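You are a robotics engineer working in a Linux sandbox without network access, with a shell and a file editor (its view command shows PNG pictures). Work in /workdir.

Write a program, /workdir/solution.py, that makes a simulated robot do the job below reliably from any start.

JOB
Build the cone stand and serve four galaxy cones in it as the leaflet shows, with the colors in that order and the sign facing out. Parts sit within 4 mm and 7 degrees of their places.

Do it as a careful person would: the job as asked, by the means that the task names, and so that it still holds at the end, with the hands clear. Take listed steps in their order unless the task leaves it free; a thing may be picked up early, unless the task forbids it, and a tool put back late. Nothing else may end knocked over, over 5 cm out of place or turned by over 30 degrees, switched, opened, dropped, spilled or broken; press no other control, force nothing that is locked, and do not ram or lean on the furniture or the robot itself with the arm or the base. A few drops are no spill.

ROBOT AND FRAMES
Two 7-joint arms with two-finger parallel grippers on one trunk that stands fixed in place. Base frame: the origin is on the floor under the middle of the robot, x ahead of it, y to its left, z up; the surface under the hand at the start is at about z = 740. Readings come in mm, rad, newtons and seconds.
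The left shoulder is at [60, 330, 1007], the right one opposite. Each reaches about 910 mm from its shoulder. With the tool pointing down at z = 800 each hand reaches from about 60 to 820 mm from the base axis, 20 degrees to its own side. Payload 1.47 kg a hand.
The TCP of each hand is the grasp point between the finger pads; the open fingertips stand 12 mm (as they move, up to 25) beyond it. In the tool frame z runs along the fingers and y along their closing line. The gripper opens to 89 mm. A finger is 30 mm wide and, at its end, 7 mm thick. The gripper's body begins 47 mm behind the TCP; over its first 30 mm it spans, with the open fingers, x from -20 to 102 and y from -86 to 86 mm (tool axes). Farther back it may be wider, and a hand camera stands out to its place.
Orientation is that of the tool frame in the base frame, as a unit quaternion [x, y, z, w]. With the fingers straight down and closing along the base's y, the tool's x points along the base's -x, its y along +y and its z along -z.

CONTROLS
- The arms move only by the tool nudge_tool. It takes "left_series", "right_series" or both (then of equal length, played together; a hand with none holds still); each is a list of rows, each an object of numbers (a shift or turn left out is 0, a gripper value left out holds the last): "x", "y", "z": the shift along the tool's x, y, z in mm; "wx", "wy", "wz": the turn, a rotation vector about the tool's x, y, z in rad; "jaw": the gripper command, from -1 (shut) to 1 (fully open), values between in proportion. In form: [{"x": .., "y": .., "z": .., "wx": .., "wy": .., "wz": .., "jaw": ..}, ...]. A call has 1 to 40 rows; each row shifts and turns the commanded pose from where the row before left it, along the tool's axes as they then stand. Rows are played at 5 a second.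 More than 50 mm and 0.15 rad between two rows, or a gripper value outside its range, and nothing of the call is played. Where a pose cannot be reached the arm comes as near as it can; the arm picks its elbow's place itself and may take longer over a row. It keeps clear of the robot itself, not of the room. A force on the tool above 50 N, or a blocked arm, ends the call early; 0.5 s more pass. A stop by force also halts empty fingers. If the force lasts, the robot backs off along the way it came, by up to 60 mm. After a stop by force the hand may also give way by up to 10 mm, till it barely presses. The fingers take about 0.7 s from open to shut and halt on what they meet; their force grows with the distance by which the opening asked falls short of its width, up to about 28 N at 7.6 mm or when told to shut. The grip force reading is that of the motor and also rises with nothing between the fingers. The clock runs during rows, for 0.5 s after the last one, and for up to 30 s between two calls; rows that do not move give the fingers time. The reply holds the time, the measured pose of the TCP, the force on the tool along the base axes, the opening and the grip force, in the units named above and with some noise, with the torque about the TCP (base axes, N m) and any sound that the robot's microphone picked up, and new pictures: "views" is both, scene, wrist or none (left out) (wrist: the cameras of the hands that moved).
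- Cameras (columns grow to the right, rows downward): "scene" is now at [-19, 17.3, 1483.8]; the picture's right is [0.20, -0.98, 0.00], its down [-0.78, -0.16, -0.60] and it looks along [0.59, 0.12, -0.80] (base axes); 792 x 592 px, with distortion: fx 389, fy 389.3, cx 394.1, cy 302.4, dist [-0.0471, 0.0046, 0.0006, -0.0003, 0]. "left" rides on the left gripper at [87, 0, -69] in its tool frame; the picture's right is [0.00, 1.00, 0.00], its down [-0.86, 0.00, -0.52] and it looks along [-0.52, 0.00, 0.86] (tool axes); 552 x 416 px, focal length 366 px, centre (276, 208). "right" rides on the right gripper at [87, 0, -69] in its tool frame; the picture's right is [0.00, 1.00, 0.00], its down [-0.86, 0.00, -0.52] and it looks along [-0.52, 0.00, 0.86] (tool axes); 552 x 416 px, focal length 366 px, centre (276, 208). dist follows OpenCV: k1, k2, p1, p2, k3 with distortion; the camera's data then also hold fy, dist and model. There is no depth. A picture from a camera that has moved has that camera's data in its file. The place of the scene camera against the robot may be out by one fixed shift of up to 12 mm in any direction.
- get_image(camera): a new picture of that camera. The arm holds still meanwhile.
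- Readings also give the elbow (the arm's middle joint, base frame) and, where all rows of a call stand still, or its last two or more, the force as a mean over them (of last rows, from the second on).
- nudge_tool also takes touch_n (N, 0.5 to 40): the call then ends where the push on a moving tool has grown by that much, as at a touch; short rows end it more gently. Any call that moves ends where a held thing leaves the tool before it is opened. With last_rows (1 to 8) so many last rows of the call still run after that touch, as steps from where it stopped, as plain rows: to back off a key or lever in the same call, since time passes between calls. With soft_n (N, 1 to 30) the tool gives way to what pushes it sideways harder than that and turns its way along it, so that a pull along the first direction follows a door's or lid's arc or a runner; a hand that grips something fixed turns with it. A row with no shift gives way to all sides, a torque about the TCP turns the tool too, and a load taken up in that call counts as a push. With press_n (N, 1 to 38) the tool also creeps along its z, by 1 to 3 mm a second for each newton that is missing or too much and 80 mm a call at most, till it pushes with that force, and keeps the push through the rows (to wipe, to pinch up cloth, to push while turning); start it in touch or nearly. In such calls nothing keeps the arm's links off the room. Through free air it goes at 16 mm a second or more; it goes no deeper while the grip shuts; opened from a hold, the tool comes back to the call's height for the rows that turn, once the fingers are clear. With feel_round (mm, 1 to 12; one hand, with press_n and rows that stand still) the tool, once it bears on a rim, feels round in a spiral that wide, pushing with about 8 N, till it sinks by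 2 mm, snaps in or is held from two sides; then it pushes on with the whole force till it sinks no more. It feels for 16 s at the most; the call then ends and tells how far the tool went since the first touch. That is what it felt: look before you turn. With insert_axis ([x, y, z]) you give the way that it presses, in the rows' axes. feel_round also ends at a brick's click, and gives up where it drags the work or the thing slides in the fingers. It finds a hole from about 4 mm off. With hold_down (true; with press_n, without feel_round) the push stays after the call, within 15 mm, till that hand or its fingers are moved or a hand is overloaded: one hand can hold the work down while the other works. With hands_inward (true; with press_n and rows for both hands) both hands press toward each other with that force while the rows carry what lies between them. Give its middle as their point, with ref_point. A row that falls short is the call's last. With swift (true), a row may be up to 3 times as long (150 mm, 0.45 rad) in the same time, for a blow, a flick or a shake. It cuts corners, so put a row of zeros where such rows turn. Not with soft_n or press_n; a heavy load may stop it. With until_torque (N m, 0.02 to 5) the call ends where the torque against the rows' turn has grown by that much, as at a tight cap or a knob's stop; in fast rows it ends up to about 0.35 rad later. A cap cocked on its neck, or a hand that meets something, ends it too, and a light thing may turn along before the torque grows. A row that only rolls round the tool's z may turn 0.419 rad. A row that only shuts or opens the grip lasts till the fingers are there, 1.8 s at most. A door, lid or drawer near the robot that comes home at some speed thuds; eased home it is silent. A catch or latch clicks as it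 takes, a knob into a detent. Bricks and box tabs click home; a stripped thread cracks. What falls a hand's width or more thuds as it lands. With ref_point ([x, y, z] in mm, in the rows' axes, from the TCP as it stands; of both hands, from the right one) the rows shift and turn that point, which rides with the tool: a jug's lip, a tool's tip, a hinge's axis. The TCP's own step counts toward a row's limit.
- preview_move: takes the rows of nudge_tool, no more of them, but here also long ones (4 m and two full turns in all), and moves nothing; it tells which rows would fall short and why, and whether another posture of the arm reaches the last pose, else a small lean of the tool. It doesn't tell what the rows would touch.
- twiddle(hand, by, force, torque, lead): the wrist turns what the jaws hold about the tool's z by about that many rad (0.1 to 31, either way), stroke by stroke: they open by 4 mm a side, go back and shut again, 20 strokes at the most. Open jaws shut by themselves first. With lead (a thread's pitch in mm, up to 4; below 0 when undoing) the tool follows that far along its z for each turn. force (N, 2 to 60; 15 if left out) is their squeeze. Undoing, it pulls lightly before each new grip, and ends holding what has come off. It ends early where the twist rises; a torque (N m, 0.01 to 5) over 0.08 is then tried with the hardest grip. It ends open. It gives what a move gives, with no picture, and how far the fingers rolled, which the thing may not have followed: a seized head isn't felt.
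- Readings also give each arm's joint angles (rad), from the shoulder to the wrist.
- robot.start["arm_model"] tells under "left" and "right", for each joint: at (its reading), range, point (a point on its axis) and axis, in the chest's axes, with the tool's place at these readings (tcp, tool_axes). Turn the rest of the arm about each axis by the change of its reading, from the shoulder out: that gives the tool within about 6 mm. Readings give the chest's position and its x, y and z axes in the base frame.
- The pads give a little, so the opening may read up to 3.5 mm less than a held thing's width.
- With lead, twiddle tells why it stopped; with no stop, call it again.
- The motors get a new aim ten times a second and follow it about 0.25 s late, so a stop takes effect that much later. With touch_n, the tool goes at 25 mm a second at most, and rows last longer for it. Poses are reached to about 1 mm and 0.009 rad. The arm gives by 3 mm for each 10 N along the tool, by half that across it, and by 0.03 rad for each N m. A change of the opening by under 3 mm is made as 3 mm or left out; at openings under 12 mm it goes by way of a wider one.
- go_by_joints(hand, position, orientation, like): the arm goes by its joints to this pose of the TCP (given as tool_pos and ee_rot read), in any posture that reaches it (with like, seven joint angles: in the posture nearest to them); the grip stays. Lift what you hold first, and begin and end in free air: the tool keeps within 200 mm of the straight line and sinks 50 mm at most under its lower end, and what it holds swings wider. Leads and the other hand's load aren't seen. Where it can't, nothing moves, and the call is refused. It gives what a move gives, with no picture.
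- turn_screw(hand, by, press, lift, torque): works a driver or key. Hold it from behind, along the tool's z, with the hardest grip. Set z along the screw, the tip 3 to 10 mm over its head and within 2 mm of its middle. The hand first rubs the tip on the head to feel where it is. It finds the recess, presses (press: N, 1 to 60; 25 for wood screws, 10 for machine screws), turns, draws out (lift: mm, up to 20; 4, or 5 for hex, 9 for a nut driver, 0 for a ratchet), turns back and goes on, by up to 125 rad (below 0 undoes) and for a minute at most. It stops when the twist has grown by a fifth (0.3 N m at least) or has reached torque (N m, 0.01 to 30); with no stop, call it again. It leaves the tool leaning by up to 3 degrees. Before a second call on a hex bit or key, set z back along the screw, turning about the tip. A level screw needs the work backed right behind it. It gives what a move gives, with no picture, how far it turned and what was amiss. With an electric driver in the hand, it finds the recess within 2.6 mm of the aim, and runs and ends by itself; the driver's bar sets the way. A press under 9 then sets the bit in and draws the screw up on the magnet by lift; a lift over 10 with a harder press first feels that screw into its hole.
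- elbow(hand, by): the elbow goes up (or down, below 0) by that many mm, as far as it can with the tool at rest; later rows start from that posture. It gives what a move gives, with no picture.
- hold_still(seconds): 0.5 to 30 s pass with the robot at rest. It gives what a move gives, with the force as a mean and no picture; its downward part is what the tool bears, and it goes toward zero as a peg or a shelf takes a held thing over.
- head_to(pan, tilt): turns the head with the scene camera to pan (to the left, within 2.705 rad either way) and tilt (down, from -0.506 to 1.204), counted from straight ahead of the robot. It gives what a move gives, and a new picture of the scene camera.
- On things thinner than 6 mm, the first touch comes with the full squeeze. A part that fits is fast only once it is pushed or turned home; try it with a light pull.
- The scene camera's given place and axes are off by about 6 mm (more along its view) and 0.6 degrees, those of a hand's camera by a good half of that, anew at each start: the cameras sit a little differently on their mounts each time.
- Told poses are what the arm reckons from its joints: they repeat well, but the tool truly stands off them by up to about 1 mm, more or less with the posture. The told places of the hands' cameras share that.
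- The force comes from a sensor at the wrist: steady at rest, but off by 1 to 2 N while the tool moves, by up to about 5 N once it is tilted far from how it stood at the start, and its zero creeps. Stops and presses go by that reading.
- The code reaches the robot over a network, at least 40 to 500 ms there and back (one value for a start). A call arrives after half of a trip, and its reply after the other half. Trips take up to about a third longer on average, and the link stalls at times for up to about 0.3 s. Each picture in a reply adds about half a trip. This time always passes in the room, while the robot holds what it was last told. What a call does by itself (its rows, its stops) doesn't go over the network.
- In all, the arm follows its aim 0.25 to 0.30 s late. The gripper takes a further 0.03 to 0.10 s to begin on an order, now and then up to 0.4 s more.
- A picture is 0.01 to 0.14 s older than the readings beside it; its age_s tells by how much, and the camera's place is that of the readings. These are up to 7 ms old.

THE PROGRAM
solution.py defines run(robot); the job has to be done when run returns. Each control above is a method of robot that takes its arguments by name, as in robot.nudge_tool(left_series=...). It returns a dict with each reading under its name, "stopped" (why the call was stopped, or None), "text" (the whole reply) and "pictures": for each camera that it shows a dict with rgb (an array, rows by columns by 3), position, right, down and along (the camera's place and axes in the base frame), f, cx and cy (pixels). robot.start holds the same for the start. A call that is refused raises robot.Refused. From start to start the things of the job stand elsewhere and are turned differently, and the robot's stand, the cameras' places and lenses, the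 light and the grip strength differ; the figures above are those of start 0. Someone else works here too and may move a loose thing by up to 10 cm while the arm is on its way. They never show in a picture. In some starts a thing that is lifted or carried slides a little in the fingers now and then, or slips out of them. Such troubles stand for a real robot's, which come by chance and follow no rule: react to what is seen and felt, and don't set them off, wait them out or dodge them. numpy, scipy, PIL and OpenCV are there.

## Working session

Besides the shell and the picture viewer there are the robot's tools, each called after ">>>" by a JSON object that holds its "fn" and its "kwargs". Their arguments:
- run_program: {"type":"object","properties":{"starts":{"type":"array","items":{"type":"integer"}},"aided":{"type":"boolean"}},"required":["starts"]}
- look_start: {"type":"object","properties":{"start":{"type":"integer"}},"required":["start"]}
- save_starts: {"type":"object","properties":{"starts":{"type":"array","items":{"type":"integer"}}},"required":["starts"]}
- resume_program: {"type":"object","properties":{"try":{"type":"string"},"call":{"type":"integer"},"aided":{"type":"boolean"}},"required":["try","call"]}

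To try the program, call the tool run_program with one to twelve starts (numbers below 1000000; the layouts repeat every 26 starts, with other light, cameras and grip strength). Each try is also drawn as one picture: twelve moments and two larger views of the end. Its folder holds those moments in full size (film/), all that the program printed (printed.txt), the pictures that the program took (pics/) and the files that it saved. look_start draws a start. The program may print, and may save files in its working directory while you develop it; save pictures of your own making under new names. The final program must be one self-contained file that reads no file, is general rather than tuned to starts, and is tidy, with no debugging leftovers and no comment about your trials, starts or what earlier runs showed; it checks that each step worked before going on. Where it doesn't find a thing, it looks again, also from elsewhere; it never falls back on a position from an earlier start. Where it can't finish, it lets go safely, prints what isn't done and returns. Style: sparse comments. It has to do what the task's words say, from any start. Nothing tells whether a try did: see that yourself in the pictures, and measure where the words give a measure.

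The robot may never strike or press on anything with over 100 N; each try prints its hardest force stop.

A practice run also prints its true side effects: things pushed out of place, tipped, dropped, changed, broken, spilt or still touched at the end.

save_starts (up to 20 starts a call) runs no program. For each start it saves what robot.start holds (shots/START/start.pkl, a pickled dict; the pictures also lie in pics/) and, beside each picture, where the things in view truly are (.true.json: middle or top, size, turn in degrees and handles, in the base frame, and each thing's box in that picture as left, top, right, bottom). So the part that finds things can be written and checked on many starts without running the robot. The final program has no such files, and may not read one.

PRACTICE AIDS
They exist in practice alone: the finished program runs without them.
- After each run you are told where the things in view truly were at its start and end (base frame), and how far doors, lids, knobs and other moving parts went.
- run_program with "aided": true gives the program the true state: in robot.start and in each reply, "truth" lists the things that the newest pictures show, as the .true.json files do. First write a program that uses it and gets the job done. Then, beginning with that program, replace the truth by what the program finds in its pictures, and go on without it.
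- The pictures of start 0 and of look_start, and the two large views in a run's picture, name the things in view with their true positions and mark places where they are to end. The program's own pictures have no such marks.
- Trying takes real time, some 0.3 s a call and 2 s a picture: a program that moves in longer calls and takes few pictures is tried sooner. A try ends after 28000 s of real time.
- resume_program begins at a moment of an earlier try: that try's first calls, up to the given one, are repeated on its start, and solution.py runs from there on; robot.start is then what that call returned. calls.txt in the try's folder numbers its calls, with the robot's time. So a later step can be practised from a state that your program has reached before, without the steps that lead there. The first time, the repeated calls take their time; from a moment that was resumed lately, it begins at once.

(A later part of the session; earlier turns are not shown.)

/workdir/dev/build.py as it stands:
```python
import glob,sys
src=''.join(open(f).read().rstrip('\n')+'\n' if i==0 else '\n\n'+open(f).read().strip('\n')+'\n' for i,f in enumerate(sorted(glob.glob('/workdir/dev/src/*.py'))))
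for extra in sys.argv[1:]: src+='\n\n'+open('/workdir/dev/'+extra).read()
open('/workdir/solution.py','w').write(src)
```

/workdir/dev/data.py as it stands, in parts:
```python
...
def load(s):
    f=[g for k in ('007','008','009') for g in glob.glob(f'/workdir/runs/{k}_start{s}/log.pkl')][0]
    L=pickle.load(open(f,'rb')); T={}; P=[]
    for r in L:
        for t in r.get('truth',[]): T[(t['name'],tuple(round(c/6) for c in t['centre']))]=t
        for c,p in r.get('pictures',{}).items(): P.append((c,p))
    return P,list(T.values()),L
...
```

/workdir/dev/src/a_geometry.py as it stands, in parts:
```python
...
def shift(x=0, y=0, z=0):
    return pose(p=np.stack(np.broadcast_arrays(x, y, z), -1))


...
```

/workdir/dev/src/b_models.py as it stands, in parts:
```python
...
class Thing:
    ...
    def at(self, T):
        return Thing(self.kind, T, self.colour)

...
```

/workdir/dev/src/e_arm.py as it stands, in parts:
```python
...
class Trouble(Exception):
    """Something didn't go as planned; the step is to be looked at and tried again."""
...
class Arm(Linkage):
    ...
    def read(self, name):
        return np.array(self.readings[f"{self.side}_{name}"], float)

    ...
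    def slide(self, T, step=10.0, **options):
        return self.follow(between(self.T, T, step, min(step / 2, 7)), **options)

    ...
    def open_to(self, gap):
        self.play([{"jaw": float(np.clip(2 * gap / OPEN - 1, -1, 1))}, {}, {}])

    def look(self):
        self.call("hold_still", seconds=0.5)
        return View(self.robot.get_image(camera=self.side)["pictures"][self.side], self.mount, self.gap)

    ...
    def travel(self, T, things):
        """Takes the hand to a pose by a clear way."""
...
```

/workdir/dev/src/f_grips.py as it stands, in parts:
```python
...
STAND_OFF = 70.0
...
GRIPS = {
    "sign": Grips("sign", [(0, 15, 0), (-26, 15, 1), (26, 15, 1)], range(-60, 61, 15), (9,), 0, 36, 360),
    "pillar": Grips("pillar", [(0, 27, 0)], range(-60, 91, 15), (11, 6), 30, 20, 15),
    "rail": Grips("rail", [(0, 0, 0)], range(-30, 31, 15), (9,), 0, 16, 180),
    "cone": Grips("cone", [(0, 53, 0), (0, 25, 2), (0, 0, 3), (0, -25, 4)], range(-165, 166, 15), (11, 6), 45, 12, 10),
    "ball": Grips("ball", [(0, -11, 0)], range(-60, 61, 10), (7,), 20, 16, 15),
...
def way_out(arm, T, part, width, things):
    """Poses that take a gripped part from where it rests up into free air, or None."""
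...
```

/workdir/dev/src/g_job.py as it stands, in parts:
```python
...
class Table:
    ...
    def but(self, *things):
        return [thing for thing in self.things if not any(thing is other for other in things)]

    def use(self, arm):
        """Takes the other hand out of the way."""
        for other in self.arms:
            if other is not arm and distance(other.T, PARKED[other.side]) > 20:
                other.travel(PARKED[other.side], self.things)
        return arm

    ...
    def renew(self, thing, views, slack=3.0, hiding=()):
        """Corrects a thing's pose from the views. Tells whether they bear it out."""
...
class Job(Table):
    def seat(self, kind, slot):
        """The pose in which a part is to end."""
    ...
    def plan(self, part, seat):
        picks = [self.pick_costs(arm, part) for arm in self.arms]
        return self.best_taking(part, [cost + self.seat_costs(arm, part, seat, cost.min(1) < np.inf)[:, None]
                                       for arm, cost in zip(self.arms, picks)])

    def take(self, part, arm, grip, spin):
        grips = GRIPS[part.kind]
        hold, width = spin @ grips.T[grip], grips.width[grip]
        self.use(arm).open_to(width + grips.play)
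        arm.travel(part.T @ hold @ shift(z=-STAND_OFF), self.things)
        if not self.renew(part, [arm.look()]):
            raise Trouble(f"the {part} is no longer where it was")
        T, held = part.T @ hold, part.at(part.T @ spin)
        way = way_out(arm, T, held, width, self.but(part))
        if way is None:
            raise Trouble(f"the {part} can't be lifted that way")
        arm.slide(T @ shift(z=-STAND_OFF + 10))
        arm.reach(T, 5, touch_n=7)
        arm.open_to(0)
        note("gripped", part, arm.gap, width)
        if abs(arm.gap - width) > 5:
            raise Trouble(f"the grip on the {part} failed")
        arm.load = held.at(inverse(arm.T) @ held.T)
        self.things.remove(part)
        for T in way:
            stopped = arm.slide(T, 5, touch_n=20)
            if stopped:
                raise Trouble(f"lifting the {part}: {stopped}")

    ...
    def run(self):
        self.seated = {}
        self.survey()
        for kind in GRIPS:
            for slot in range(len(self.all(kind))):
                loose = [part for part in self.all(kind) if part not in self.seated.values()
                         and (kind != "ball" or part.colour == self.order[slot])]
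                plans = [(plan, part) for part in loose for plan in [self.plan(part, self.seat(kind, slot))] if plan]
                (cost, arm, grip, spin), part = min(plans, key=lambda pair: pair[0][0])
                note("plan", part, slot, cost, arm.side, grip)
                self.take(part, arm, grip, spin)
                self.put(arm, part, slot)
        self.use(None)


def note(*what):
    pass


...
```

```bash
cd /workdir/dev; python3 - <<'E'
s=open('src/g_job.py').read()
old=s[s.index("    def take(self, part, arm, grip, spin):"):s.index("        arm.slide(T @ shift(z=-STAND_OFF + 10))")]
new='''    def take(self, part, seat, arm, grip, spin):
        grips = GRIPS[part.kind]
        for _ in range(4):
            hold, width = spin @ grips.T[grip], grips.width[grip]
            self.use(arm).open_to(width + grips.play)
            arm.travel(part.T @ hold @ shift(z=-STAND_OFF), self.things)
            if not self.renew(part, [arm.look()]):
                raise Trouble(f"the {part} is no longer where it was")
            T, held = part.T @ hold, part.at(part.T @ spin)
            way = way_out(arm, T, held, width, self.but(part))
            if way is not None:
                break
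            _, arm, grip, spin = self.plan(part, seat)
            note("replan", arm.side, grip)
        else:
            raise Trouble(f"the {part} can't be lifted that way")
'''
s=s.replace(old,new).replace("self.take(part, arm, grip, spin)","self.take(part, self.seat(kind, slot), arm, grip, spin)")
open('src/g_job.py','w').write(s)
E
python3 build.py h.py
```

```text
(no output)
```

>>> {"fn": "run_program", "kwargs": {"starts": [7], "aided": true}}

```text
start 7: the program ran to its end; ended at 408 s after 206 calls; force stops 0; side effects: cone wafer3 broken; cone wafer3 is still touched; picture: runs/012_start7/film.png
truly, at the start (base frame, mm): cone stand base middle [445.0, 74.0, 749.0], turned -22.0 degrees; galaxy sign middle [797.0, -215.0, 772.0], turned -90.0 degrees; stand pillar middle [628.0, -178.0, 791.0], turned -155.0 degrees; stand pillar middle [741.0, -155.0, 791.0], turned -152.0 degrees; holed rail middle [651.0, 371.0, 764.0], turned 0.0 degrees; waffle cone middle [529.0, 524.0, 754.0], turned -99.0 degrees; blue ice cream ball middle [725.0, -314.0, 762.0], turned 174.0 degrees; wafer roll middle [616.0, -248.0, 783.0], turned -90.0 degrees; waffle cone middle [488.0, 271.0, 754.0], turned 3.0 degrees; pink ice cream ball middle [678.0, 96.0, 762.0], turned 35.0 degrees; wafer roll middle [652.0, -248.0, 783.0], turned -90.0 degrees; waffle cone middle [615.0, 267.0, 754.0], turned -102.0 degrees; black ice cream ball middle [892.0, -273.0, 762.0], turned 37.0 degrees; wafer roll middle [688.0, -248.0, 783.0], turned -90.0 degrees; waffle cone middle [454.0, 464.0, 762.0], turned -116.0 degrees; purple ice cream ball middle [541.0, -187.0, 771.0], turned 170.0 degrees
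truly, at the end (base frame, mm): cone stand base middle [445.0, 74.0, 749.0], turned -22.0 degrees; galaxy sign middle [429.0, 35.0, 774.0], turned -22.0 degrees; stand pillar middle [313.0, 143.0, 791.0], turned -103.0 degrees; stand pillar middle [587.0, 31.0, 791.0], turned -129.0 degrees; holed rail middle [450.0, 87.0, 828.0], turned -22.0 degrees; waffle cone middle [529.0, 524.0, 754.0], turned -99.0 degrees; blue ice cream ball middle [725.0, -314.0, 762.0], turned 174.0 degrees; wafer roll middle [616.0, -248.0, 783.0], turned -90.0 degrees; waffle cone middle [488.0, 271.0, 754.0], turned 3.0 degrees; pink ice cream ball middle [678.0, 96.0, 762.0], turned 35.0 degrees; wafer roll middle [652.0, -248.0, 783.0], turned -90.0 degrees; waffle cone middle [615.0, 267.0, 754.0], turned -102.0 degrees; black ice cream ball middle [892.0, -273.0, 762.0], turned 37.0 degrees; wafer roll middle [688.0, -248.0, 783.0], turned -90.0 degrees; waffle cone middle [456.0, 465.0, 761.0], turned -118.0 degrees; purple ice cream ball middle [541.0, -187.0, 771.0], turned 170.0 degrees
Traceback (most recent call last):
  File "solution.py", line 1288, in run
    try: _J.run()
         ~~~~~~^^
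  File "solution.py", line 1230, in run
    self.take(part, self.seat(kind, slot), arm, grip, spin)
    ~~~~~~~~~^^^^^^^^^^^^^^^^^^^^^^^^^^^^^^^^^^^^^^^^^^^^^^
  File "solution.py", line 1158, in take
    raise Trouble(f"the grip on the {part} failed")
<run_path>.Trouble: the grip on the cone failed
```

```bash
cd /workdir; sed -n '21,80p' runs/012_start7/notes.txt; tail -12 runs/012_start7/calls.txt | cut -c1-250; python3 - <<'E'
import pickle,numpy as np
L=pickle.load(open('runs/012_start7/log.pkl','rb'))['log']
for r in L[-6:]:
    print(r['n'],r['call'][0],{k:r.get(k) for k in ('left_tool_pos','left_force','left_finger_gap','left_grip_force','stopped','sound')})
print(L[-1].keys())
E
```

```text
[77 p21 150s] plan sign@[796.6, -214.4, 774.2]^[-0.025, -0.004] 0 4.72 right 8
[82 p22 180s] renew sign [797.3, -214.1, 774.0] d[0.7, 0.3, -0.3] 1.2deg sh0.99 n213 err[0.3, 0.9, 2.0] tilt0.4/0
[82 p22 180s] replan right 6
[86 p23 185s] renew sign [797.0, -214.6, 773.7] d[-0.3, -0.5, -0.3] 0.3deg sh0.93 n183 err[-0.0, 0.4, 1.7] tilt0.5/0
[91 p23 195s] gripped sign@[797.0, -214.6, 773.7]^[-0.001, -0.009] 5.90 6.00
[96 p24 206s] weigh sign [427.7, 33.7, 808.6] d[1.0, 0.1, 0.8] 0.2deg sh0.84 n101 err[0.7, 0.7, 2.6] tilt0.5/1
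[96 p24 206s] renew base [445.3, 74.2, 752.0] d[1.1, -0.4, 0.7] 0.1deg sh0.92 n190 err[0.3, 0.2, 3.0] tilt0.0/0
[103 p24 217s] insert sign [0.0, 0.0] 2.11 stopped in row 14 (right hand): the force on the tool changed by as much as was asked; the commanded pose now lies on the row's line, as far along as the tool got [0.1, -1.0, 0.8]
[108 p25 225s] renew sign [429.0, 35.6, 776.0] d[-0.5, 0.3, 1.0] 0.6deg sh0.97 n193 err[-0.0, 0.6, 2.0] tilt0.6/0
[108 p25 225s] plan pillar@[626.9, -177.6, 794.2]^[0.0, 0.003] 0 0.21 right 12
[112 p26 234s] renew pillar [626.9, -177.9, 792.2] d[-0.0, -0.3, -2.0] 0.1deg sh1.00 n50 err[-1.1, 0.1, 1.2] tilt0.1/0
[117 p26 242s] gripped pillar@[626.9, -177.9, 792.2]^[0.001, 0.002] 21.60 21.91
[122 p27 253s] weigh pillar [313.1, 144.1, 825.3] d[0.4, 1.0, -0.3] 2.4deg sh0.08 n4 err[-0.9, 0.1, 1.3] tilt2.2/1
[122 p27 253s] renew base [443.7, 73.1, 752.0] d[-1.6, -1.1, 0.0] 0.1deg sh0.95 n182 err[-1.3, -0.9, 3.0] tilt0.1/0
[129 p27 263s] insert pillar [0.0, 0.0] -1.80 None [0.0, -0.2, -0.1]
[134 p28 270s] renew pillar [310.0, 143.9, 794.5] d[-2.3, 1.4, 0.4] 0.7deg sh0.10 n6 err[-3.0, -0.1, 3.5] tilt0.7/0
[134 p28 270s] plan pillar@[739.8, -154.5, 793.8]^[0.0, -0.0] 1 0.28 right 12
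[138 p29 279s] renew pillar [739.6, -154.6, 792.8] d[-0.2, -0.1, -1.0] 0.6deg sh1.00 n58 err[-1.4, 0.4, 1.8] tilt0.6/0
[143 p29 289s] gripped pillar@[739.6, -154.6, 792.8]^[0.009, 0.005] 21.60 21.91
[148 p30 298s] weigh pillar [585.2, 29.3, 825.5] d[-0.4, 0.0, 0.1] 0.6deg sh0.17 n8 err[-1.8, -0.7, 1.5] tilt0.7/1
[148 p30 298s] renew base [443.9, 73.0, 752.6] d[0.3, -0.1, 0.6] 0.1deg sh0.96 n133 err[-1.1, -1.0, 3.6] tilt0.1/0
[155 p30 308s] insert pillar [0.0, 0.0] -1.83 None [0.2, -0.4, 0.5]
[160 p31 315s] renew pillar [590.2, 29.1, 795.1] d[3.7, -1.6, 0.5] 1.0deg sh0.10 n6 err[3.2, -1.9, 4.1] tilt1.0/0
[160 p31 315s] plan rail@[650.0, 371.6, 766.3]^[-0.001, 0.002] 0 4.14 left 2
[165 p32 330s] renew rail [650.7, 371.5, 765.8] d[0.6, -0.1, -0.5] 0.1deg sh0.98 n429 err[-0.3, 0.5, 1.8] tilt0.1/0
[170 p32 340s] gripped rail@[650.7, 371.5, 765.8]^[0.001, 0.001] 54.00 54.00
[175 p33 349s] weigh rail [448.6, 86.2, 861.0] d[0.8, -0.3, 0.6] 0.2deg sh0.93 n298 err[-0.4, 0.2, 2.0] tilt0.4/0
[175 p33 349s] renew base [445.5, 74.2, 751.5] d[1.5, 1.3, -1.1] 0.1deg sh0.24 n25 err[0.5, 0.2, 2.5] tilt0.1/0
[182 p33 360s] insert rail [0.0, 0.0] 3.04 stopped in row 12 (left hand): the force on the tool changed by as much as was asked; the commanded pose now lies on the row's line, as far along as the tool got [-0.1, -0.3, 0.4]
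[187 p33 367s] insert rail [1.0, 0.0] 3.24 stopped in row 10 (left hand): the force on the tool changed by as much as was asked; the commanded pose now lies on the row's line, as far along as the tool got [-0.3, 0.1, 0.7]
[192 p33 375s] insert rail [0.5, 0.9] -0.46 None [0.2, 0.2, 0.8]
[197 p34 381s] renew rail [449.8, 87.1, 830.2] d[0.6, 1.0, -1.4] 0.1deg sh0.66 n289 err[-0.2, 0.1, 2.2] tilt0.1/0
[197 p34 381s] plan cone@[452.8, 462.8, 763.2]^[-0.898, 0.434] 0 2.15 left 26
[201 p35 399s] renew cone [455.2, 466.1, 761.7] d[2.4, 3.3, -1.5] 3.5deg sh0.90 n200 err[0.2, -0.9, 0.7] tilt87.0/87
[206 p35 408s] gripped cone@[455.2, 466.1, 761.7]^[-0.874, 0.484] 39.20 51.00
Traceback (most recent call last):
  File "solution.py", line 1288, in run
    try: _J.run()
         ~~~~~~^^
  File "solution.py", line 1230, in run
    self.take(part, self.seat(kind, slot), arm, grip, spin)
    ~~~~~~~~~^^^^^^^^^^^^^^^^^^^^^^^^^^^^^^^^^^^^^^^^^^^^^^
  File "solution.py", line 1158, in take
    raise Trouble(f"the grip on the {part} failed")
<run_path>.Trouble: the grip on the cone failed
cpu 40
195 380.2 s nudge_tool
196 381.4 s hold_still
197 381.7 s get_image
198 391.3 s nudge_tool
199 397.9 s nudge_tool
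200 399.1 s hold_still
201 399.4 s get_image
202 400.9 s nudge_tool
203 404.1 s nudge_tool
204 405.2 s nudge_tool
205 406.3 s nudge_tool
206 408.2 s nudge_tool
201 get_image {'left_tool_pos': None, 'left_force': None, 'left_finger_gap': None, 'left_grip_force': None, 'stopped': None, 'sound': None}
202 nudge_tool {'left_tool_pos': [379.7, 507.2, 827.5], 'left_force': [0.5, -0.6, -0.4], 'left_finger_gap': 64.4, 'left_grip_force': 0.0, 'stopped': None, 'sound': None}
203 nudge_tool {'left_tool_pos': [405.6, 493.6, 774.6], 'left_force': [0.6, -0.5, -0.2], 'left_finger_gap': 64.4, 'left_grip_force': 0.1, 'stopped': None, 'sound': None}
204 nudge_tool {'left_tool_pos': [403.8, 494.8, 774.7], 'left_force': [0.6, -0.7, -0.5], 'left_finger_gap': 64.4, 'left_grip_force': 0.2, 'stopped': None, 'sound': None}
205 nudge_tool {'left_tool_pos': [404.1, 493.5, 774.7], 'left_force': [0.6, -0.5, -0.3], 'left_finger_gap': 64.4, 'left_grip_force': 0.0, 'stopped': None, 'sound': None}
206 nudge_tool {'left_tool_pos': [403.8, 493.8, 775.1], 'left_force': [0.4, -0.5, 0.2], 'left_finger_gap': 39.2, 'left_grip_force': 20.1, 'stopped': None, 'sound': None}
dict_keys(['stopped', 'clock', 'left_tool_pos', 'left_ee_rot', 'left_force', 'left_mean force', 'left_torque', 'left_finger_gap', 'left_grip_force', 'left_joint angles', 'left_elbow', 'right_tool_pos', 'right_ee_rot', 'right_force', 'right_mean force', 'right_torque', 'right_finger_gap', 'right_grip_force', 'right_joint angles', 'right_elbow', "left joints allow a turn about the tool's z of", 'chest position', 'chest axes', 'head pan, tilt', 'truth', 'pictures', 'call', 'n'])
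```

View /workdir/runs/012_start7/film.png

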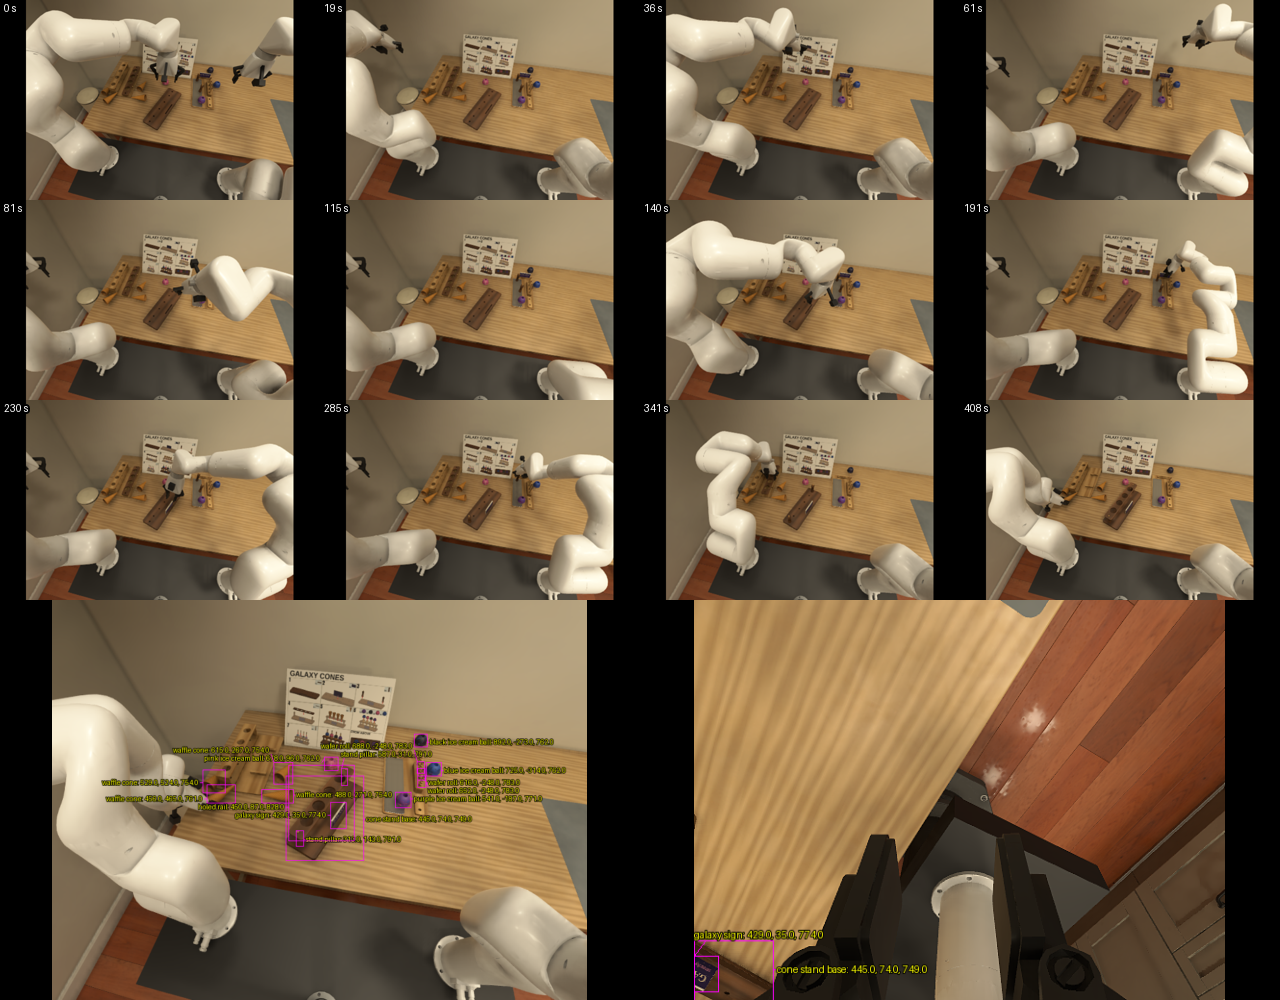

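```bash
cd /workdir; cat > solution.py <<'E'
def run(robot):
    print([k for k in robot.start if 'arm' in k])
    for g in (58,55,52,49,46,43,40):
        r=robot.nudge_tool(left_series=[{"jaw":2*g/88.9-1},{},{},{}])
        print(g,r['left_finger_gap'],r['left_grip_force'],r['left_force'],[ (k,r[k]) for k in r if 'sound' in k or 'hear' in k], r['text'][:100].replace('\n',' | '))
    print(r['text'][:1500])
E
```

```text
(no output)
```

>>> {"fn": "resume_program", "kwargs": {"try": "012_start7", "call": 205}}

```text
start 7: the program ran to its end; ended at 419 s after 7 calls; force stops 0; side effects: cone wafer3 broken; cone wafer3 is still touched; picture: runs/013_start7/film.png
truly, at the start (base frame, mm): cone stand base middle [445.0, 74.0, 749.0], turned -22.0 degrees; galaxy sign middle [797.0, -215.0, 772.0], turned -90.0 degrees; stand pillar middle [628.0, -178.0, 791.0], turned -155.0 degrees; stand pillar middle [741.0, -155.0, 791.0], turned -152.0 degrees; holed rail middle [651.0, 371.0, 764.0], turned 0.0 degrees; waffle cone middle [529.0, 524.0, 754.0], turned -99.0 degrees; blue ice cream ball middle [725.0, -314.0, 762.0], turned 174.0 degrees; wafer roll middle [616.0, -248.0, 783.0], turned -90.0 degrees; waffle cone middle [488.0, 271.0, 754.0], turned 3.0 degrees; pink ice cream ball middle [678.0, 96.0, 762.0], turned 35.0 degrees; wafer roll middle [652.0, -248.0, 783.0], turned -90.0 degrees; waffle cone middle [615.0, 267.0, 754.0], turned -102.0 degrees; black ice cream ball middle [892.0, -273.0, 762.0], turned 37.0 degrees; wafer roll middle [688.0, -248.0, 783.0], turned -90.0 degrees; waffle cone middle [454.0, 464.0, 762.0], turned -116.0 degrees; purple ice cream ball middle [541.0, -187.0, 771.0], turned 170.0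 degrees
truly, at the end (base frame, mm): cone stand base middle [445.0, 74.0, 749.0], turned -22.0 degrees; galaxy sign middle [429.0, 35.0, 774.0], turned -22.0 degrees; stand pillar middle [313.0, 143.0, 791.0], turned -103.0 degrees; stand pillar middle [587.0, 31.0, 791.0], turned -129.0 degrees; holed rail middle [450.0, 87.0, 828.0], turned -22.0 degrees; waffle cone middle [529.0, 524.0, 754.0], turned -99.0 degrees; blue ice cream ball middle [725.0, -314.0, 762.0], turned 174.0 degrees; wafer roll middle [616.0, -248.0, 783.0], turned -90.0 degrees; waffle cone middle [488.0, 271.0, 754.0], turned 3.0 degrees; pink ice cream ball middle [678.0, 96.0, 762.0], turned 35.0 degrees; wafer roll middle [652.0, -248.0, 783.0], turned -90.0 degrees; waffle cone middle [615.0, 267.0, 754.0], turned -102.0 degrees; black ice cream ball middle [892.0, -273.0, 762.0], turned 37.0 degrees; wafer roll middle [688.0, -248.0, 783.0], turned -90.0 degrees; waffle cone middle [455.0, 466.0, 761.0], turned -117.0 degrees; purple ice cream ball middle [541.0, -187.0, 771.0], turned 170.0 degrees
['arm_model']
58 58.3 0.1 [0.6, -0.4, -0.4] [] clock: 408.1 | left_tool_pos: [404.1, 493.6, 774.5] | left_ee_rot: [0.245, 0.942, -0.053, 0.224] | left_fo
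55 55.3 0.0 [0.6, -0.5, -0.3] [] clock: 409.8 | left_tool_pos: [404.1, 493.6, 774.5] | left_ee_rot: [0.245, 0.942, -0.053, 0.224] | left_fo
52 52.4 0.1 [0.6, -0.5, -0.3] [] clock: 411.4 | left_tool_pos: [404.1, 493.6, 774.5] | left_ee_rot: [0.245, 0.942, -0.053, 0.224] | left_fo
49 49.1 0.1 [0.5, -0.6, -0.3] [] clock: 413.0 | left_tool_pos: [404.1, 493.6, 774.5] | left_ee_rot: [0.245, 0.942, -0.053, 0.224] | left_fo
46 48.1 7.0 [0.4, -0.5, 0.2] [] clock: 414.6 | left_tool_pos: [404.1, 493.6, 774.6] | left_ee_rot: [0.245, 0.942, -0.053, 0.224] | left_fo
43 46.8 10.6 [0.3, -0.5, 0.3] [] clock: 416.5 | left_tool_pos: [404.1, 493.6, 774.8] | left_ee_rot: [0.245, 0.942, -0.053, 0.224] | left_fo
40 43.6 9.4 [0.6, -0.6, 0.0] [] clock: 418.4 | left_tool_pos: [403.9, 493.5, 775.2] | left_ee_rot: [0.245, 0.942, -0.053, 0.224] | left_fo
clock: 418.4
left_tool_pos: [403.9, 493.5, 775.2]
left_ee_rot: [0.245, 0.942, -0.053, 0.224]
left_force: [0.6, -0.6, 0.0]
left_mean force: [0.52, -0.5, 0.26]
left_torque: [0.07, 0.05, 0.04]
left_finger_gap: 43.6
left_grip_force: 9.4
left_joint angles: [0.068, 0.096, -0.588, 2.639, 1.253, 0.464, 0.962]
left_elbow: [133.1, 354.0, 1294.9]
right_tool_pos: [261.7, -639.9, 1100.6]
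right_ee_rot: [0.867, -0.498, 0.001, -0.001]
right_force: [0.0, -0.4, 0.0]
right_mean force: [-0.04, -0.41, -0.01]
right_torque: [0.08, -0.02, -0.03]
right_finger_gap: 31.7
right_grip_force: 0.1
right_joint angles: [-0.703, -0.372, -0.23, 2.016, -0.082, 1.489, 0.133]
right_elbow: [7.1, -301.0, 1299.1]
left joints allow a turn about the tool's z of: [4.014, -2.094]
chest position: [0.1, 0.1, 1007.1]
chest axes: [[1.0, 0.0, 0.0], [0.0, 1.0, 0.0], [0.0, 0.0, 1.0]]
head pan, tilt: [0.185, 0.953]
```

```bash
cd /workdir; cat > solution.py <<'E'
def run(robot):
    for g in (53,49.5,53,48.5,53,47.5,53,46.5,53,45.5,53,44.5,53,48.5,53,47.5):
        r=robot.nudge_tool(left_series=[{"jaw":2*g/88.9-1},{},{},{}])
        if g!=53: print(g,r['left_finger_gap'],r['left_grip_force'],r['left_force'])
E
```

```text
(no output)
```

>>> {"fn": "resume_program", "kwargs": {"try": "012_start7", "call": 205}}

```text
start 7: the program ran to its end; ended at 435 s after 16 calls; force stops 0; side effects: cone wafer3 broken; picture: runs/014_start7/film.png
truly, at the start (base frame, mm): cone stand base middle [445.0, 74.0, 749.0], turned -22.0 degrees; galaxy sign middle [797.0, -215.0, 772.0], turned -90.0 degrees; stand pillar middle [628.0, -178.0, 791.0], turned -155.0 degrees; stand pillar middle [741.0, -155.0, 791.0], turned -152.0 degrees; holed rail middle [651.0, 371.0, 764.0], turned 0.0 degrees; waffle cone middle [529.0, 524.0, 754.0], turned -99.0 degrees; blue ice cream ball middle [725.0, -314.0, 762.0], turned 174.0 degrees; wafer roll middle [616.0, -248.0, 783.0], turned -90.0 degrees; waffle cone middle [488.0, 271.0, 754.0], turned 3.0 degrees; pink ice cream ball middle [678.0, 96.0, 762.0], turned 35.0 degrees; wafer roll middle [652.0, -248.0, 783.0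], turned -90.0 degrees; waffle cone middle [615.0, 267.0, 754.0], turned -102.0 degrees; black ice cream ball middle [892.0, -273.0, 762.0], turned 37.0 degrees; wafer roll middle [688.0, -248.0, 783.0], turned -90.0 degrees; waffle cone middle [454.0, 464.0, 762.0], turned -116.0 degrees; purple ice cream ball middle [541.0, -187.0, 771.0], turned 170.0 degrees
truly, at the end (base frame, mm): cone stand base middle [445.0, 74.0, 749.0], turned -22.0 degrees; galaxy sign middle [429.0, 35.0, 774.0], turned -22.0 degrees; stand pillar middle [313.0, 143.0, 791.0], turned -103.0 degrees; stand pillar middle [587.0, 31.0, 791.0], turned -129.0 degrees; holed rail middle [450.0, 87.0, 828.0], turned -22.0 degrees; waffle cone middle [529.0, 524.0, 754.0], turned -99.0 degrees; blue ice cream ball middle [725.0, -314.0, 762.0], turned 174.0 degrees; wafer roll middle [616.0, -248.0, 783.0], turned -90.0 degrees; waffle cone middle [488.0, 271.0, 754.0], turned 3.0 degrees; pink ice cream ball middle [678.0, 96.0, 762.0], turned 35.0 degrees; wafer roll middle [652.0, -248.0, 783.0], turned -90.0 degrees; waffle cone middle [615.0, 267.0, 754.0], turned -102.0 degrees; black ice cream ball middle [892.0, -273.0, 762.0], turned 37.0 degrees; wafer roll middle [688.0, -248.0, 783.0], turned -90.0 degrees; waffle cone middle [456.0, 466.0, 761.0], turned -118.0 degrees; purple ice cream ball middle [541.0, -187.0, 771.0], turned 170.0 degrees
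49.5 49.7 0.0 [0.6, -0.6, -0.3]
48.5 48.8 0.2 [0.7, -0.7, -0.1]
47.5 48.1 0.1 [0.6, -0.6, -0.5]
46.5 46.8 0.4 [0.4, -0.6, -0.4]
45.5 45.2 0.0 [0.7, -0.4, -0.3]
44.5 44.8 0.7 [0.5, -0.6, -0.4]
48.5 48.8 0.1 [0.6, -0.7, -0.3]
47.5 47.5 0.1 [0.5, -0.7, -0.4]
```

```bash
cd /workdir; cat > solution.py <<'E'
def run(robot):
    for g in (58,55,52,49):
        r=robot.nudge_tool(left_series=[{"jaw":2*g/88.9-1},{},{},{}],views='wrist')
        print(g,r['left_finger_gap'],r['left_grip_force'],r['left_force'])
E
```

```text
(no output)
```

>>> {"fn": "resume_program", "kwargs": {"try": "012_start7", "call": 205}}

```text
start 7: the program ran to its end; ended at 414 s after 4 calls; force stops 0; side effects: none; picture: runs/015_start7/film.png
truly, at the start (base frame, mm): cone stand base middle [445.0, 74.0, 749.0], turned -22.0 degrees; galaxy sign middle [797.0, -215.0, 772.0], turned -90.0 degrees; stand pillar middle [628.0, -178.0, 791.0], turned -155.0 degrees; stand pillar middle [741.0, -155.0, 791.0], turned -152.0 degrees; holed rail middle [651.0, 371.0, 764.0], turned 0.0 degrees; waffle cone middle [529.0, 524.0, 754.0], turned -99.0 degrees; blue ice cream ball middle [725.0, -314.0, 762.0], turned 174.0 degrees; wafer roll middle [616.0, -248.0, 783.0], turned -90.0 degrees; waffle cone middle [488.0, 271.0, 754.0], turned 3.0 degrees; pink ice cream ball middle [678.0, 96.0, 762.0], turned 35.0 degrees; wafer roll middle [652.0, -248.0, 783.0], turned -90.0 degrees; waffle cone middle [615.0, 267.0, 754.0], turned -102.0 degrees; black ice cream ball middle [892.0, -273.0, 762.0], turned 37.0 degrees; wafer roll middle [688.0, -248.0, 783.0], turned -90.0 degrees; waffle cone middle [454.0, 464.0, 762.0], turned -116.0 degrees; purple ice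 cream ball middle [541.0, -187.0, 771.0], turned 170.0 degrees
truly, at the end (base frame, mm): cone stand base middle [445.0, 74.0, 749.0], turned -22.0 degrees; galaxy sign middle [429.0, 35.0, 774.0], turned -22.0 degrees; stand pillar middle [313.0, 143.0, 791.0], turned -103.0 degrees; stand pillar middle [587.0, 31.0, 791.0], turned -129.0 degrees; holed rail middle [450.0, 87.0, 828.0], turned -22.0 degrees; waffle cone middle [529.0, 524.0, 754.0], turned -99.0 degrees; blue ice cream ball middle [725.0, -314.0, 762.0], turned 174.0 degrees; wafer roll middle [616.0, -248.0, 783.0], turned -90.0 degrees; waffle cone middle [488.0, 271.0, 754.0], turned 3.0 degrees; pink ice cream ball middle [678.0, 96.0, 762.0], turned 35.0 degrees; wafer roll middle [652.0, -248.0, 783.0], turned -90.0 degrees; waffle cone middle [615.0, 267.0, 754.0], turned -102.0 degrees; black ice cream ball middle [892.0, -273.0, 762.0], turned 37.0 degrees; wafer roll middle [688.0, -248.0, 783.0], turned -90.0 degrees; waffle cone middle [455.0, 466.0, 761.0], turned -117.0 degrees; purple ice cream ball middle [541.0, -187.0, 771.0], turned 170.0 degrees
58 58.3 0.1 [0.6, -0.4, -0.4]
55 55.3 0.1 [0.6, -0.5, -0.3]
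52 52.4 0.1 [0.5, -0.5, -0.2]
49 49.1 0.1 [0.6, -0.5, -0.3]
```

```bash
cd /workdir; ls runs/015_start7/pics runs/014_start7/film runs/013_start7/film; python3 - <<'E'
import cv2,glob,numpy as np
a=sorted(glob.glob('runs/015_start7/pics/*left.png'))
print(a)
ims=[cv2.imread(a[-1])]
for r in ('013','014','012'):
    f=sorted(glob.glob(f'runs/{r}_start7/film/*'))
    print(f[-3:])
E
```

```text
runs/013_start7/film:
00_0s.png
01_19s.png
02_42s.png
03_61s.png
04_89s.png
05_115s.png
06_149s.png
07_191s.png
08_242s.png
09_285s.png
10_360s.png
11_419s.png

runs/014_start7/film:
00_405s.png
01_405s.png
02_405s.png
03_428s.png
04_428s.png
05_428s.png
06_428s.png
07_428s.png
08_428s.png
09_435s.png
10_435s.png
11_435s.png

runs/015_start7/pics:
245_left.json
245_left.png
246_left.json
246_left.png
247_left.json
247_left.png
248_left.json
248_left.png
['runs/015_start7/pics/245_left.png', 'runs/015_start7/pics/246_left.png', 'runs/015_start7/pics/247_left.png', 'runs/015_start7/pics/248_left.png']
['runs/013_start7/film/09_285s.png', 'runs/013_start7/film/10_360s.png', 'runs/013_start7/film/11_419s.png']
['runs/014_start7/film/09_435s.png', 'runs/014_start7/film/10_435s.png', 'runs/014_start7/film/11_435s.png']
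['runs/012_start7/film/09_285s.png', 'runs/012_start7/film/10_341s.png', 'runs/012_start7/film/11_408s.png']
```

```bash
cd /workdir; python3 - <<'E'
import cv2,glob,numpy as np
a=cv2.imread('runs/015_start7/pics/248_left.png')
b=cv2.imread(sorted(glob.glob('runs/012_start7/pics/*left.png'))[-1])
cv2.imwrite('/tmp/a.png',cv2.resize(np.hstack([b,a]),None,fx=1.5,fy=1.5,interpolation=cv2.INTER_CUBIC))
E
```

```text
(no output)
```

View /tmp/a.png

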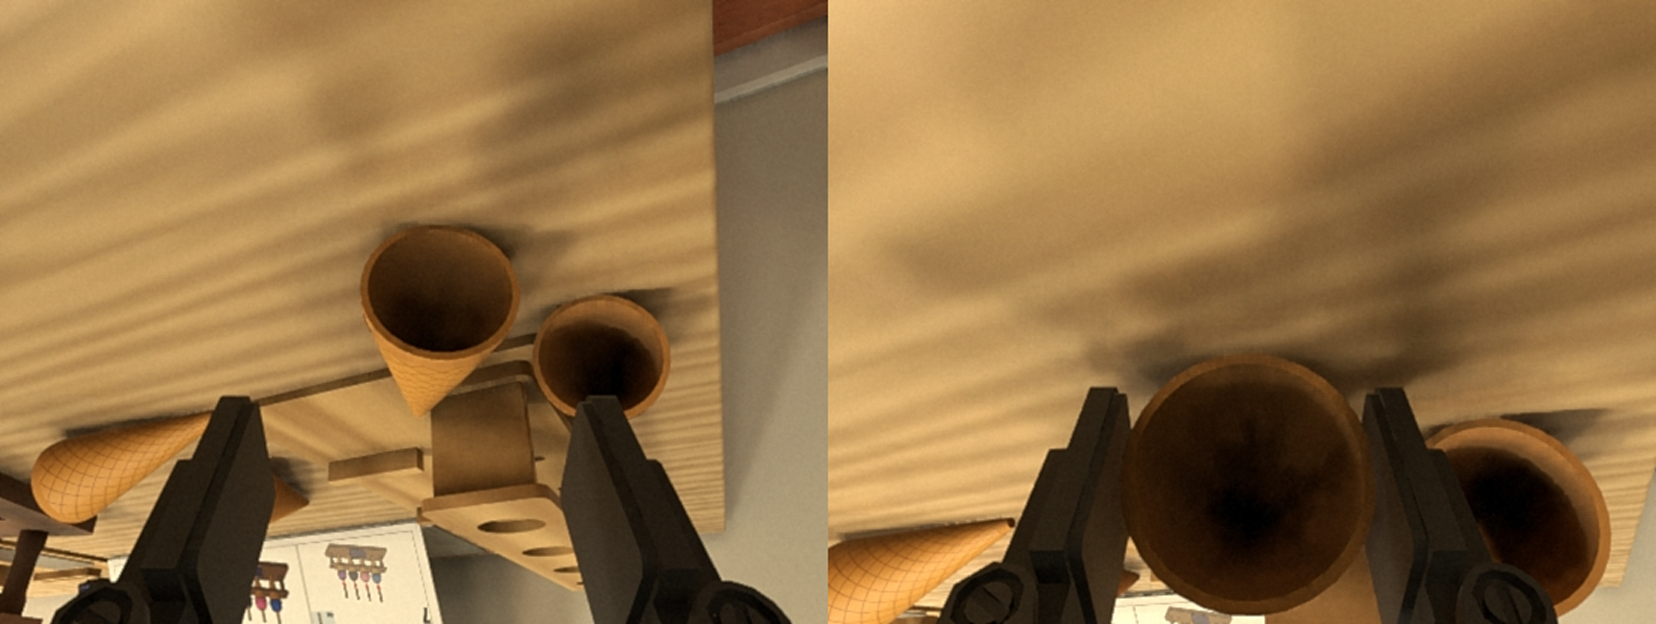

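```bash
cd /workdir; cat > solution.py <<'E'
import cv2,numpy as np
def run(robot):
    K=set(robot.start); ims=[]
    for g in (53,49.5,53,48.5,53,47.5,53,46.5,53,45.5,53,44.5,53,43,53,41,53,39):
        r=robot.nudge_tool(left_series=[{"jaw":2*g/88.9-1},{},{},{}],views='wrist' if g!=53 else 'none')
        if g!=53:
            print(g,r['left_finger_gap'],r['left_grip_force'],[(k,r[k]) for k in r if k not in K and 'text' not in k and 'mean' not in k and 'allow' not in k])
            ims.append(r['pictures']['left']['rgb'][216:,130:430,::-1])
    cv2.imwrite('sheet.png',np.vstack([np.hstack(ims[i:i+3]) for i in (0,3,6)]))
E
```

```text
(no output)
```

>>> {"fn": "resume_program", "kwargs": {"try": "012_start7", "call": 205}}

```text
start 7: the program ran to its end; ended at 441 s after 18 calls; force stops 0; side effects: cone wafer3 broken; cone wafer3 is still touched; picture: runs/016_start7/film.png
truly, at the start (base frame, mm): cone stand base middle [445.0, 74.0, 749.0], turned -22.0 degrees; galaxy sign middle [797.0, -215.0, 772.0], turned -90.0 degrees; stand pillar middle [628.0, -178.0, 791.0], turned -155.0 degrees; stand pillar middle [741.0, -155.0, 791.0], turned -152.0 degrees; holed rail middle [651.0, 371.0, 764.0], turned 0.0 degrees; waffle cone middle [529.0, 524.0, 754.0], turned -99.0 degrees; blue ice cream ball middle [725.0, -314.0, 762.0], turned 174.0 degrees; wafer roll middle [616.0, -248.0, 783.0], turned -90.0 degrees; waffle cone middle [488.0, 271.0, 754.0], turned 3.0 degrees; pink ice cream ball middle [678.0, 96.0, 762.0], turned 35.0 degrees; wafer roll middle [652.0, -248.0, 783.0], turned -90.0 degrees; waffle cone middle [615.0, 267.0, 754.0], turned -102.0 degrees; black ice cream ball middle [892.0, -273.0,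 762.0], turned 37.0 degrees; wafer roll middle [688.0, -248.0, 783.0], turned -90.0 degrees; waffle cone middle [454.0, 464.0, 762.0], turned -116.0 degrees; purple ice cream ball middle [541.0, -187.0, 771.0], turned 170.0 degrees
truly, at the end (base frame, mm): cone stand base middle [445.0, 74.0, 749.0], turned -22.0 degrees; galaxy sign middle [429.0, 35.0, 774.0], turned -22.0 degrees; stand pillar middle [313.0, 143.0, 791.0], turned -103.0 degrees; stand pillar middle [587.0, 31.0, 791.0], turned -129.0 degrees; holed rail middle [450.0, 87.0, 828.0], turned -22.0 degrees; waffle cone middle [529.0, 524.0, 754.0], turned -99.0 degrees; blue ice cream ball middle [725.0, -314.0, 762.0], turned 174.0 degrees; wafer roll middle [616.0, -248.0, 783.0], turned -90.0 degrees; waffle cone middle [488.0, 271.0, 754.0], turned 3.0 degrees; pink ice cream ball middle [678.0, 96.0, 762.0], turned 35.0 degrees; wafer roll middle [652.0, -248.0, 783.0], turned -90.0 degrees; waffle cone middle [615.0, 267.0, 754.0], turned -102.0 degrees; black ice cream ball middle [892.0, -273.0, 762.0], turned 37.0 degrees; wafer roll middle [688.0, -248.0, 783.0], turned -90.0 degrees; waffle cone middle [456.0, 465.0, 761.0], turned -118.0 degrees; purple ice cream ball middle [541.0, -187.0, 771.0], turned 170.0 degrees
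49.5 49.7 0.0 []
48.5 48.8 1.0 []
47.5 47.2 0.1 [('stopped in row 4 (left hand)', 'the held thing left the tool; the commanded pose is now the measured one')]
46.5 46.4 0.4 []
45.5 46.1 1.5 []
44.5 46.1 3.7 []
43 45.5 6.1 []
41 44.8 11.7 []
39 43.2 11.9 []
```

View /workdir/runs/016_start7/sheet.png

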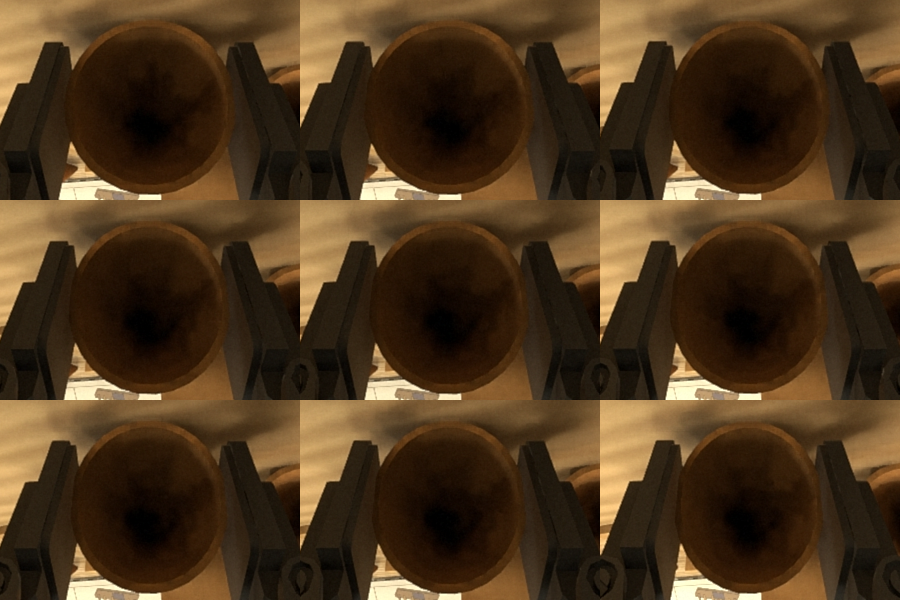

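```bash
cd /workdir; cat > solution.py <<'E'
def run(robot):
    for g in (54.5,54,53.5,53,52.5,52,51,50,48,45,0):
        robot.nudge_tool(left_series=[{"jaw":2*58/88.9-1},{},{}])
        r=robot.nudge_tool(left_series=[{"jaw":2*g/88.9-1}])
        q=robot.hold_still(seconds=2)
        print(g,r['left_finger_gap'],r['left_grip_force'],q['left_finger_gap'],q['left_grip_force'])
E
```

```text
(no output)
```

>>> {"fn": "resume_program", "kwargs": {"try": "012_start7", "call": 169}}

```text
start 7: the program ran to its end; ended at 410 s after 33 calls; force stops 0; side effects: cone rail is still touched; picture: runs/017_start7/film.png
truly, at the start (base frame, mm): cone stand base middle [445.0, 74.0, 749.0], turned -22.0 degrees; galaxy sign middle [797.0, -215.0, 772.0], turned -90.0 degrees; stand pillar middle [628.0, -178.0, 791.0], turned -155.0 degrees; stand pillar middle [741.0, -155.0, 791.0], turned -152.0 degrees; holed rail middle [651.0, 371.0, 764.0], turned 0.0 degrees; waffle cone middle [529.0, 524.0, 754.0], turned -99.0 degrees; blue ice cream ball middle [725.0, -314.0, 762.0], turned 174.0 degrees; wafer roll middle [616.0, -248.0, 783.0], turned -90.0 degrees; waffle cone middle [488.0, 271.0, 754.0], turned 3.0 degrees; pink ice cream ball middle [678.0, 96.0, 762.0], turned 35.0 degrees; wafer roll middle [652.0, -248.0, 783.0], turned -90.0 degrees; waffle cone middle [615.0, 267.0, 754.0], turned -102.0 degrees; black ice cream ball middle [892.0, -273.0, 762.0], turned 37.0 degrees; wafer roll middle [688.0, -248.0, 783.0], turned -90.0 degrees; waffle cone middle [454.0, 464.0, 762.0], turned -116.0 degrees; purple ice cream ball middle [541.0, -187.0, 771.0], turned 170.0 degrees
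truly, at the end (base frame, mm): cone stand base middle [445.0, 74.0, 749.0], turned -22.0 degrees; galaxy sign middle [429.0, 35.0, 774.0], turned -22.0 degrees; stand pillar middle [313.0, 144.0, 791.0], turned -102.0 degrees; stand pillar middle [587.0, 31.0, 791.0], turned -129.0 degrees; holed rail middle [651.0, 371.0, 764.0], turned 0.0 degrees; waffle cone middle [529.0, 524.0, 754.0], turned -99.0 degrees; blue ice cream ball middle [725.0, -314.0, 762.0], turned 174.0 degrees; wafer roll middle [616.0, -248.0, 783.0], turned -90.0 degrees; waffle cone middle [488.0, 271.0, 754.0], turned 3.0 degrees; pink ice cream ball middle [678.0, 96.0, 762.0], turned 35.0 degrees; wafer roll middle [652.0, -248.0, 783.0], turned -90.0 degrees; waffle cone middle [615.0, 267.0, 754.0], turned -102.0 degrees; black ice cream ball middle [892.0, -273.0, 762.0], turned 37.0 degrees; wafer roll middle [688.0, -248.0, 783.0], turned -90.0 degrees; waffle cone middle [455.0, 467.0, 761.0], turned -118.0 degrees; purple ice cream ball middle [541.0, -187.0, 771.0], turned 170.0 degrees
54.5 54.7 0.0 54.7 0.1
54 54.0 0.6 54.0 0.6
53.5 54.0 2.1 54.0 1.8
53 54.0 2.4 54.0 1.6
52.5 54.0 1.7 54.0 2.0
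52 54.0 4.5 54.0 4.4
51 54.0 6.3 54.0 6.9
50 54.0 21.3 54.0 21.7
48 54.0 21.7 54.0 21.4
45 54.0 18.3 54.0 18.0
0 54.0 21.4 54.0 22.4
```

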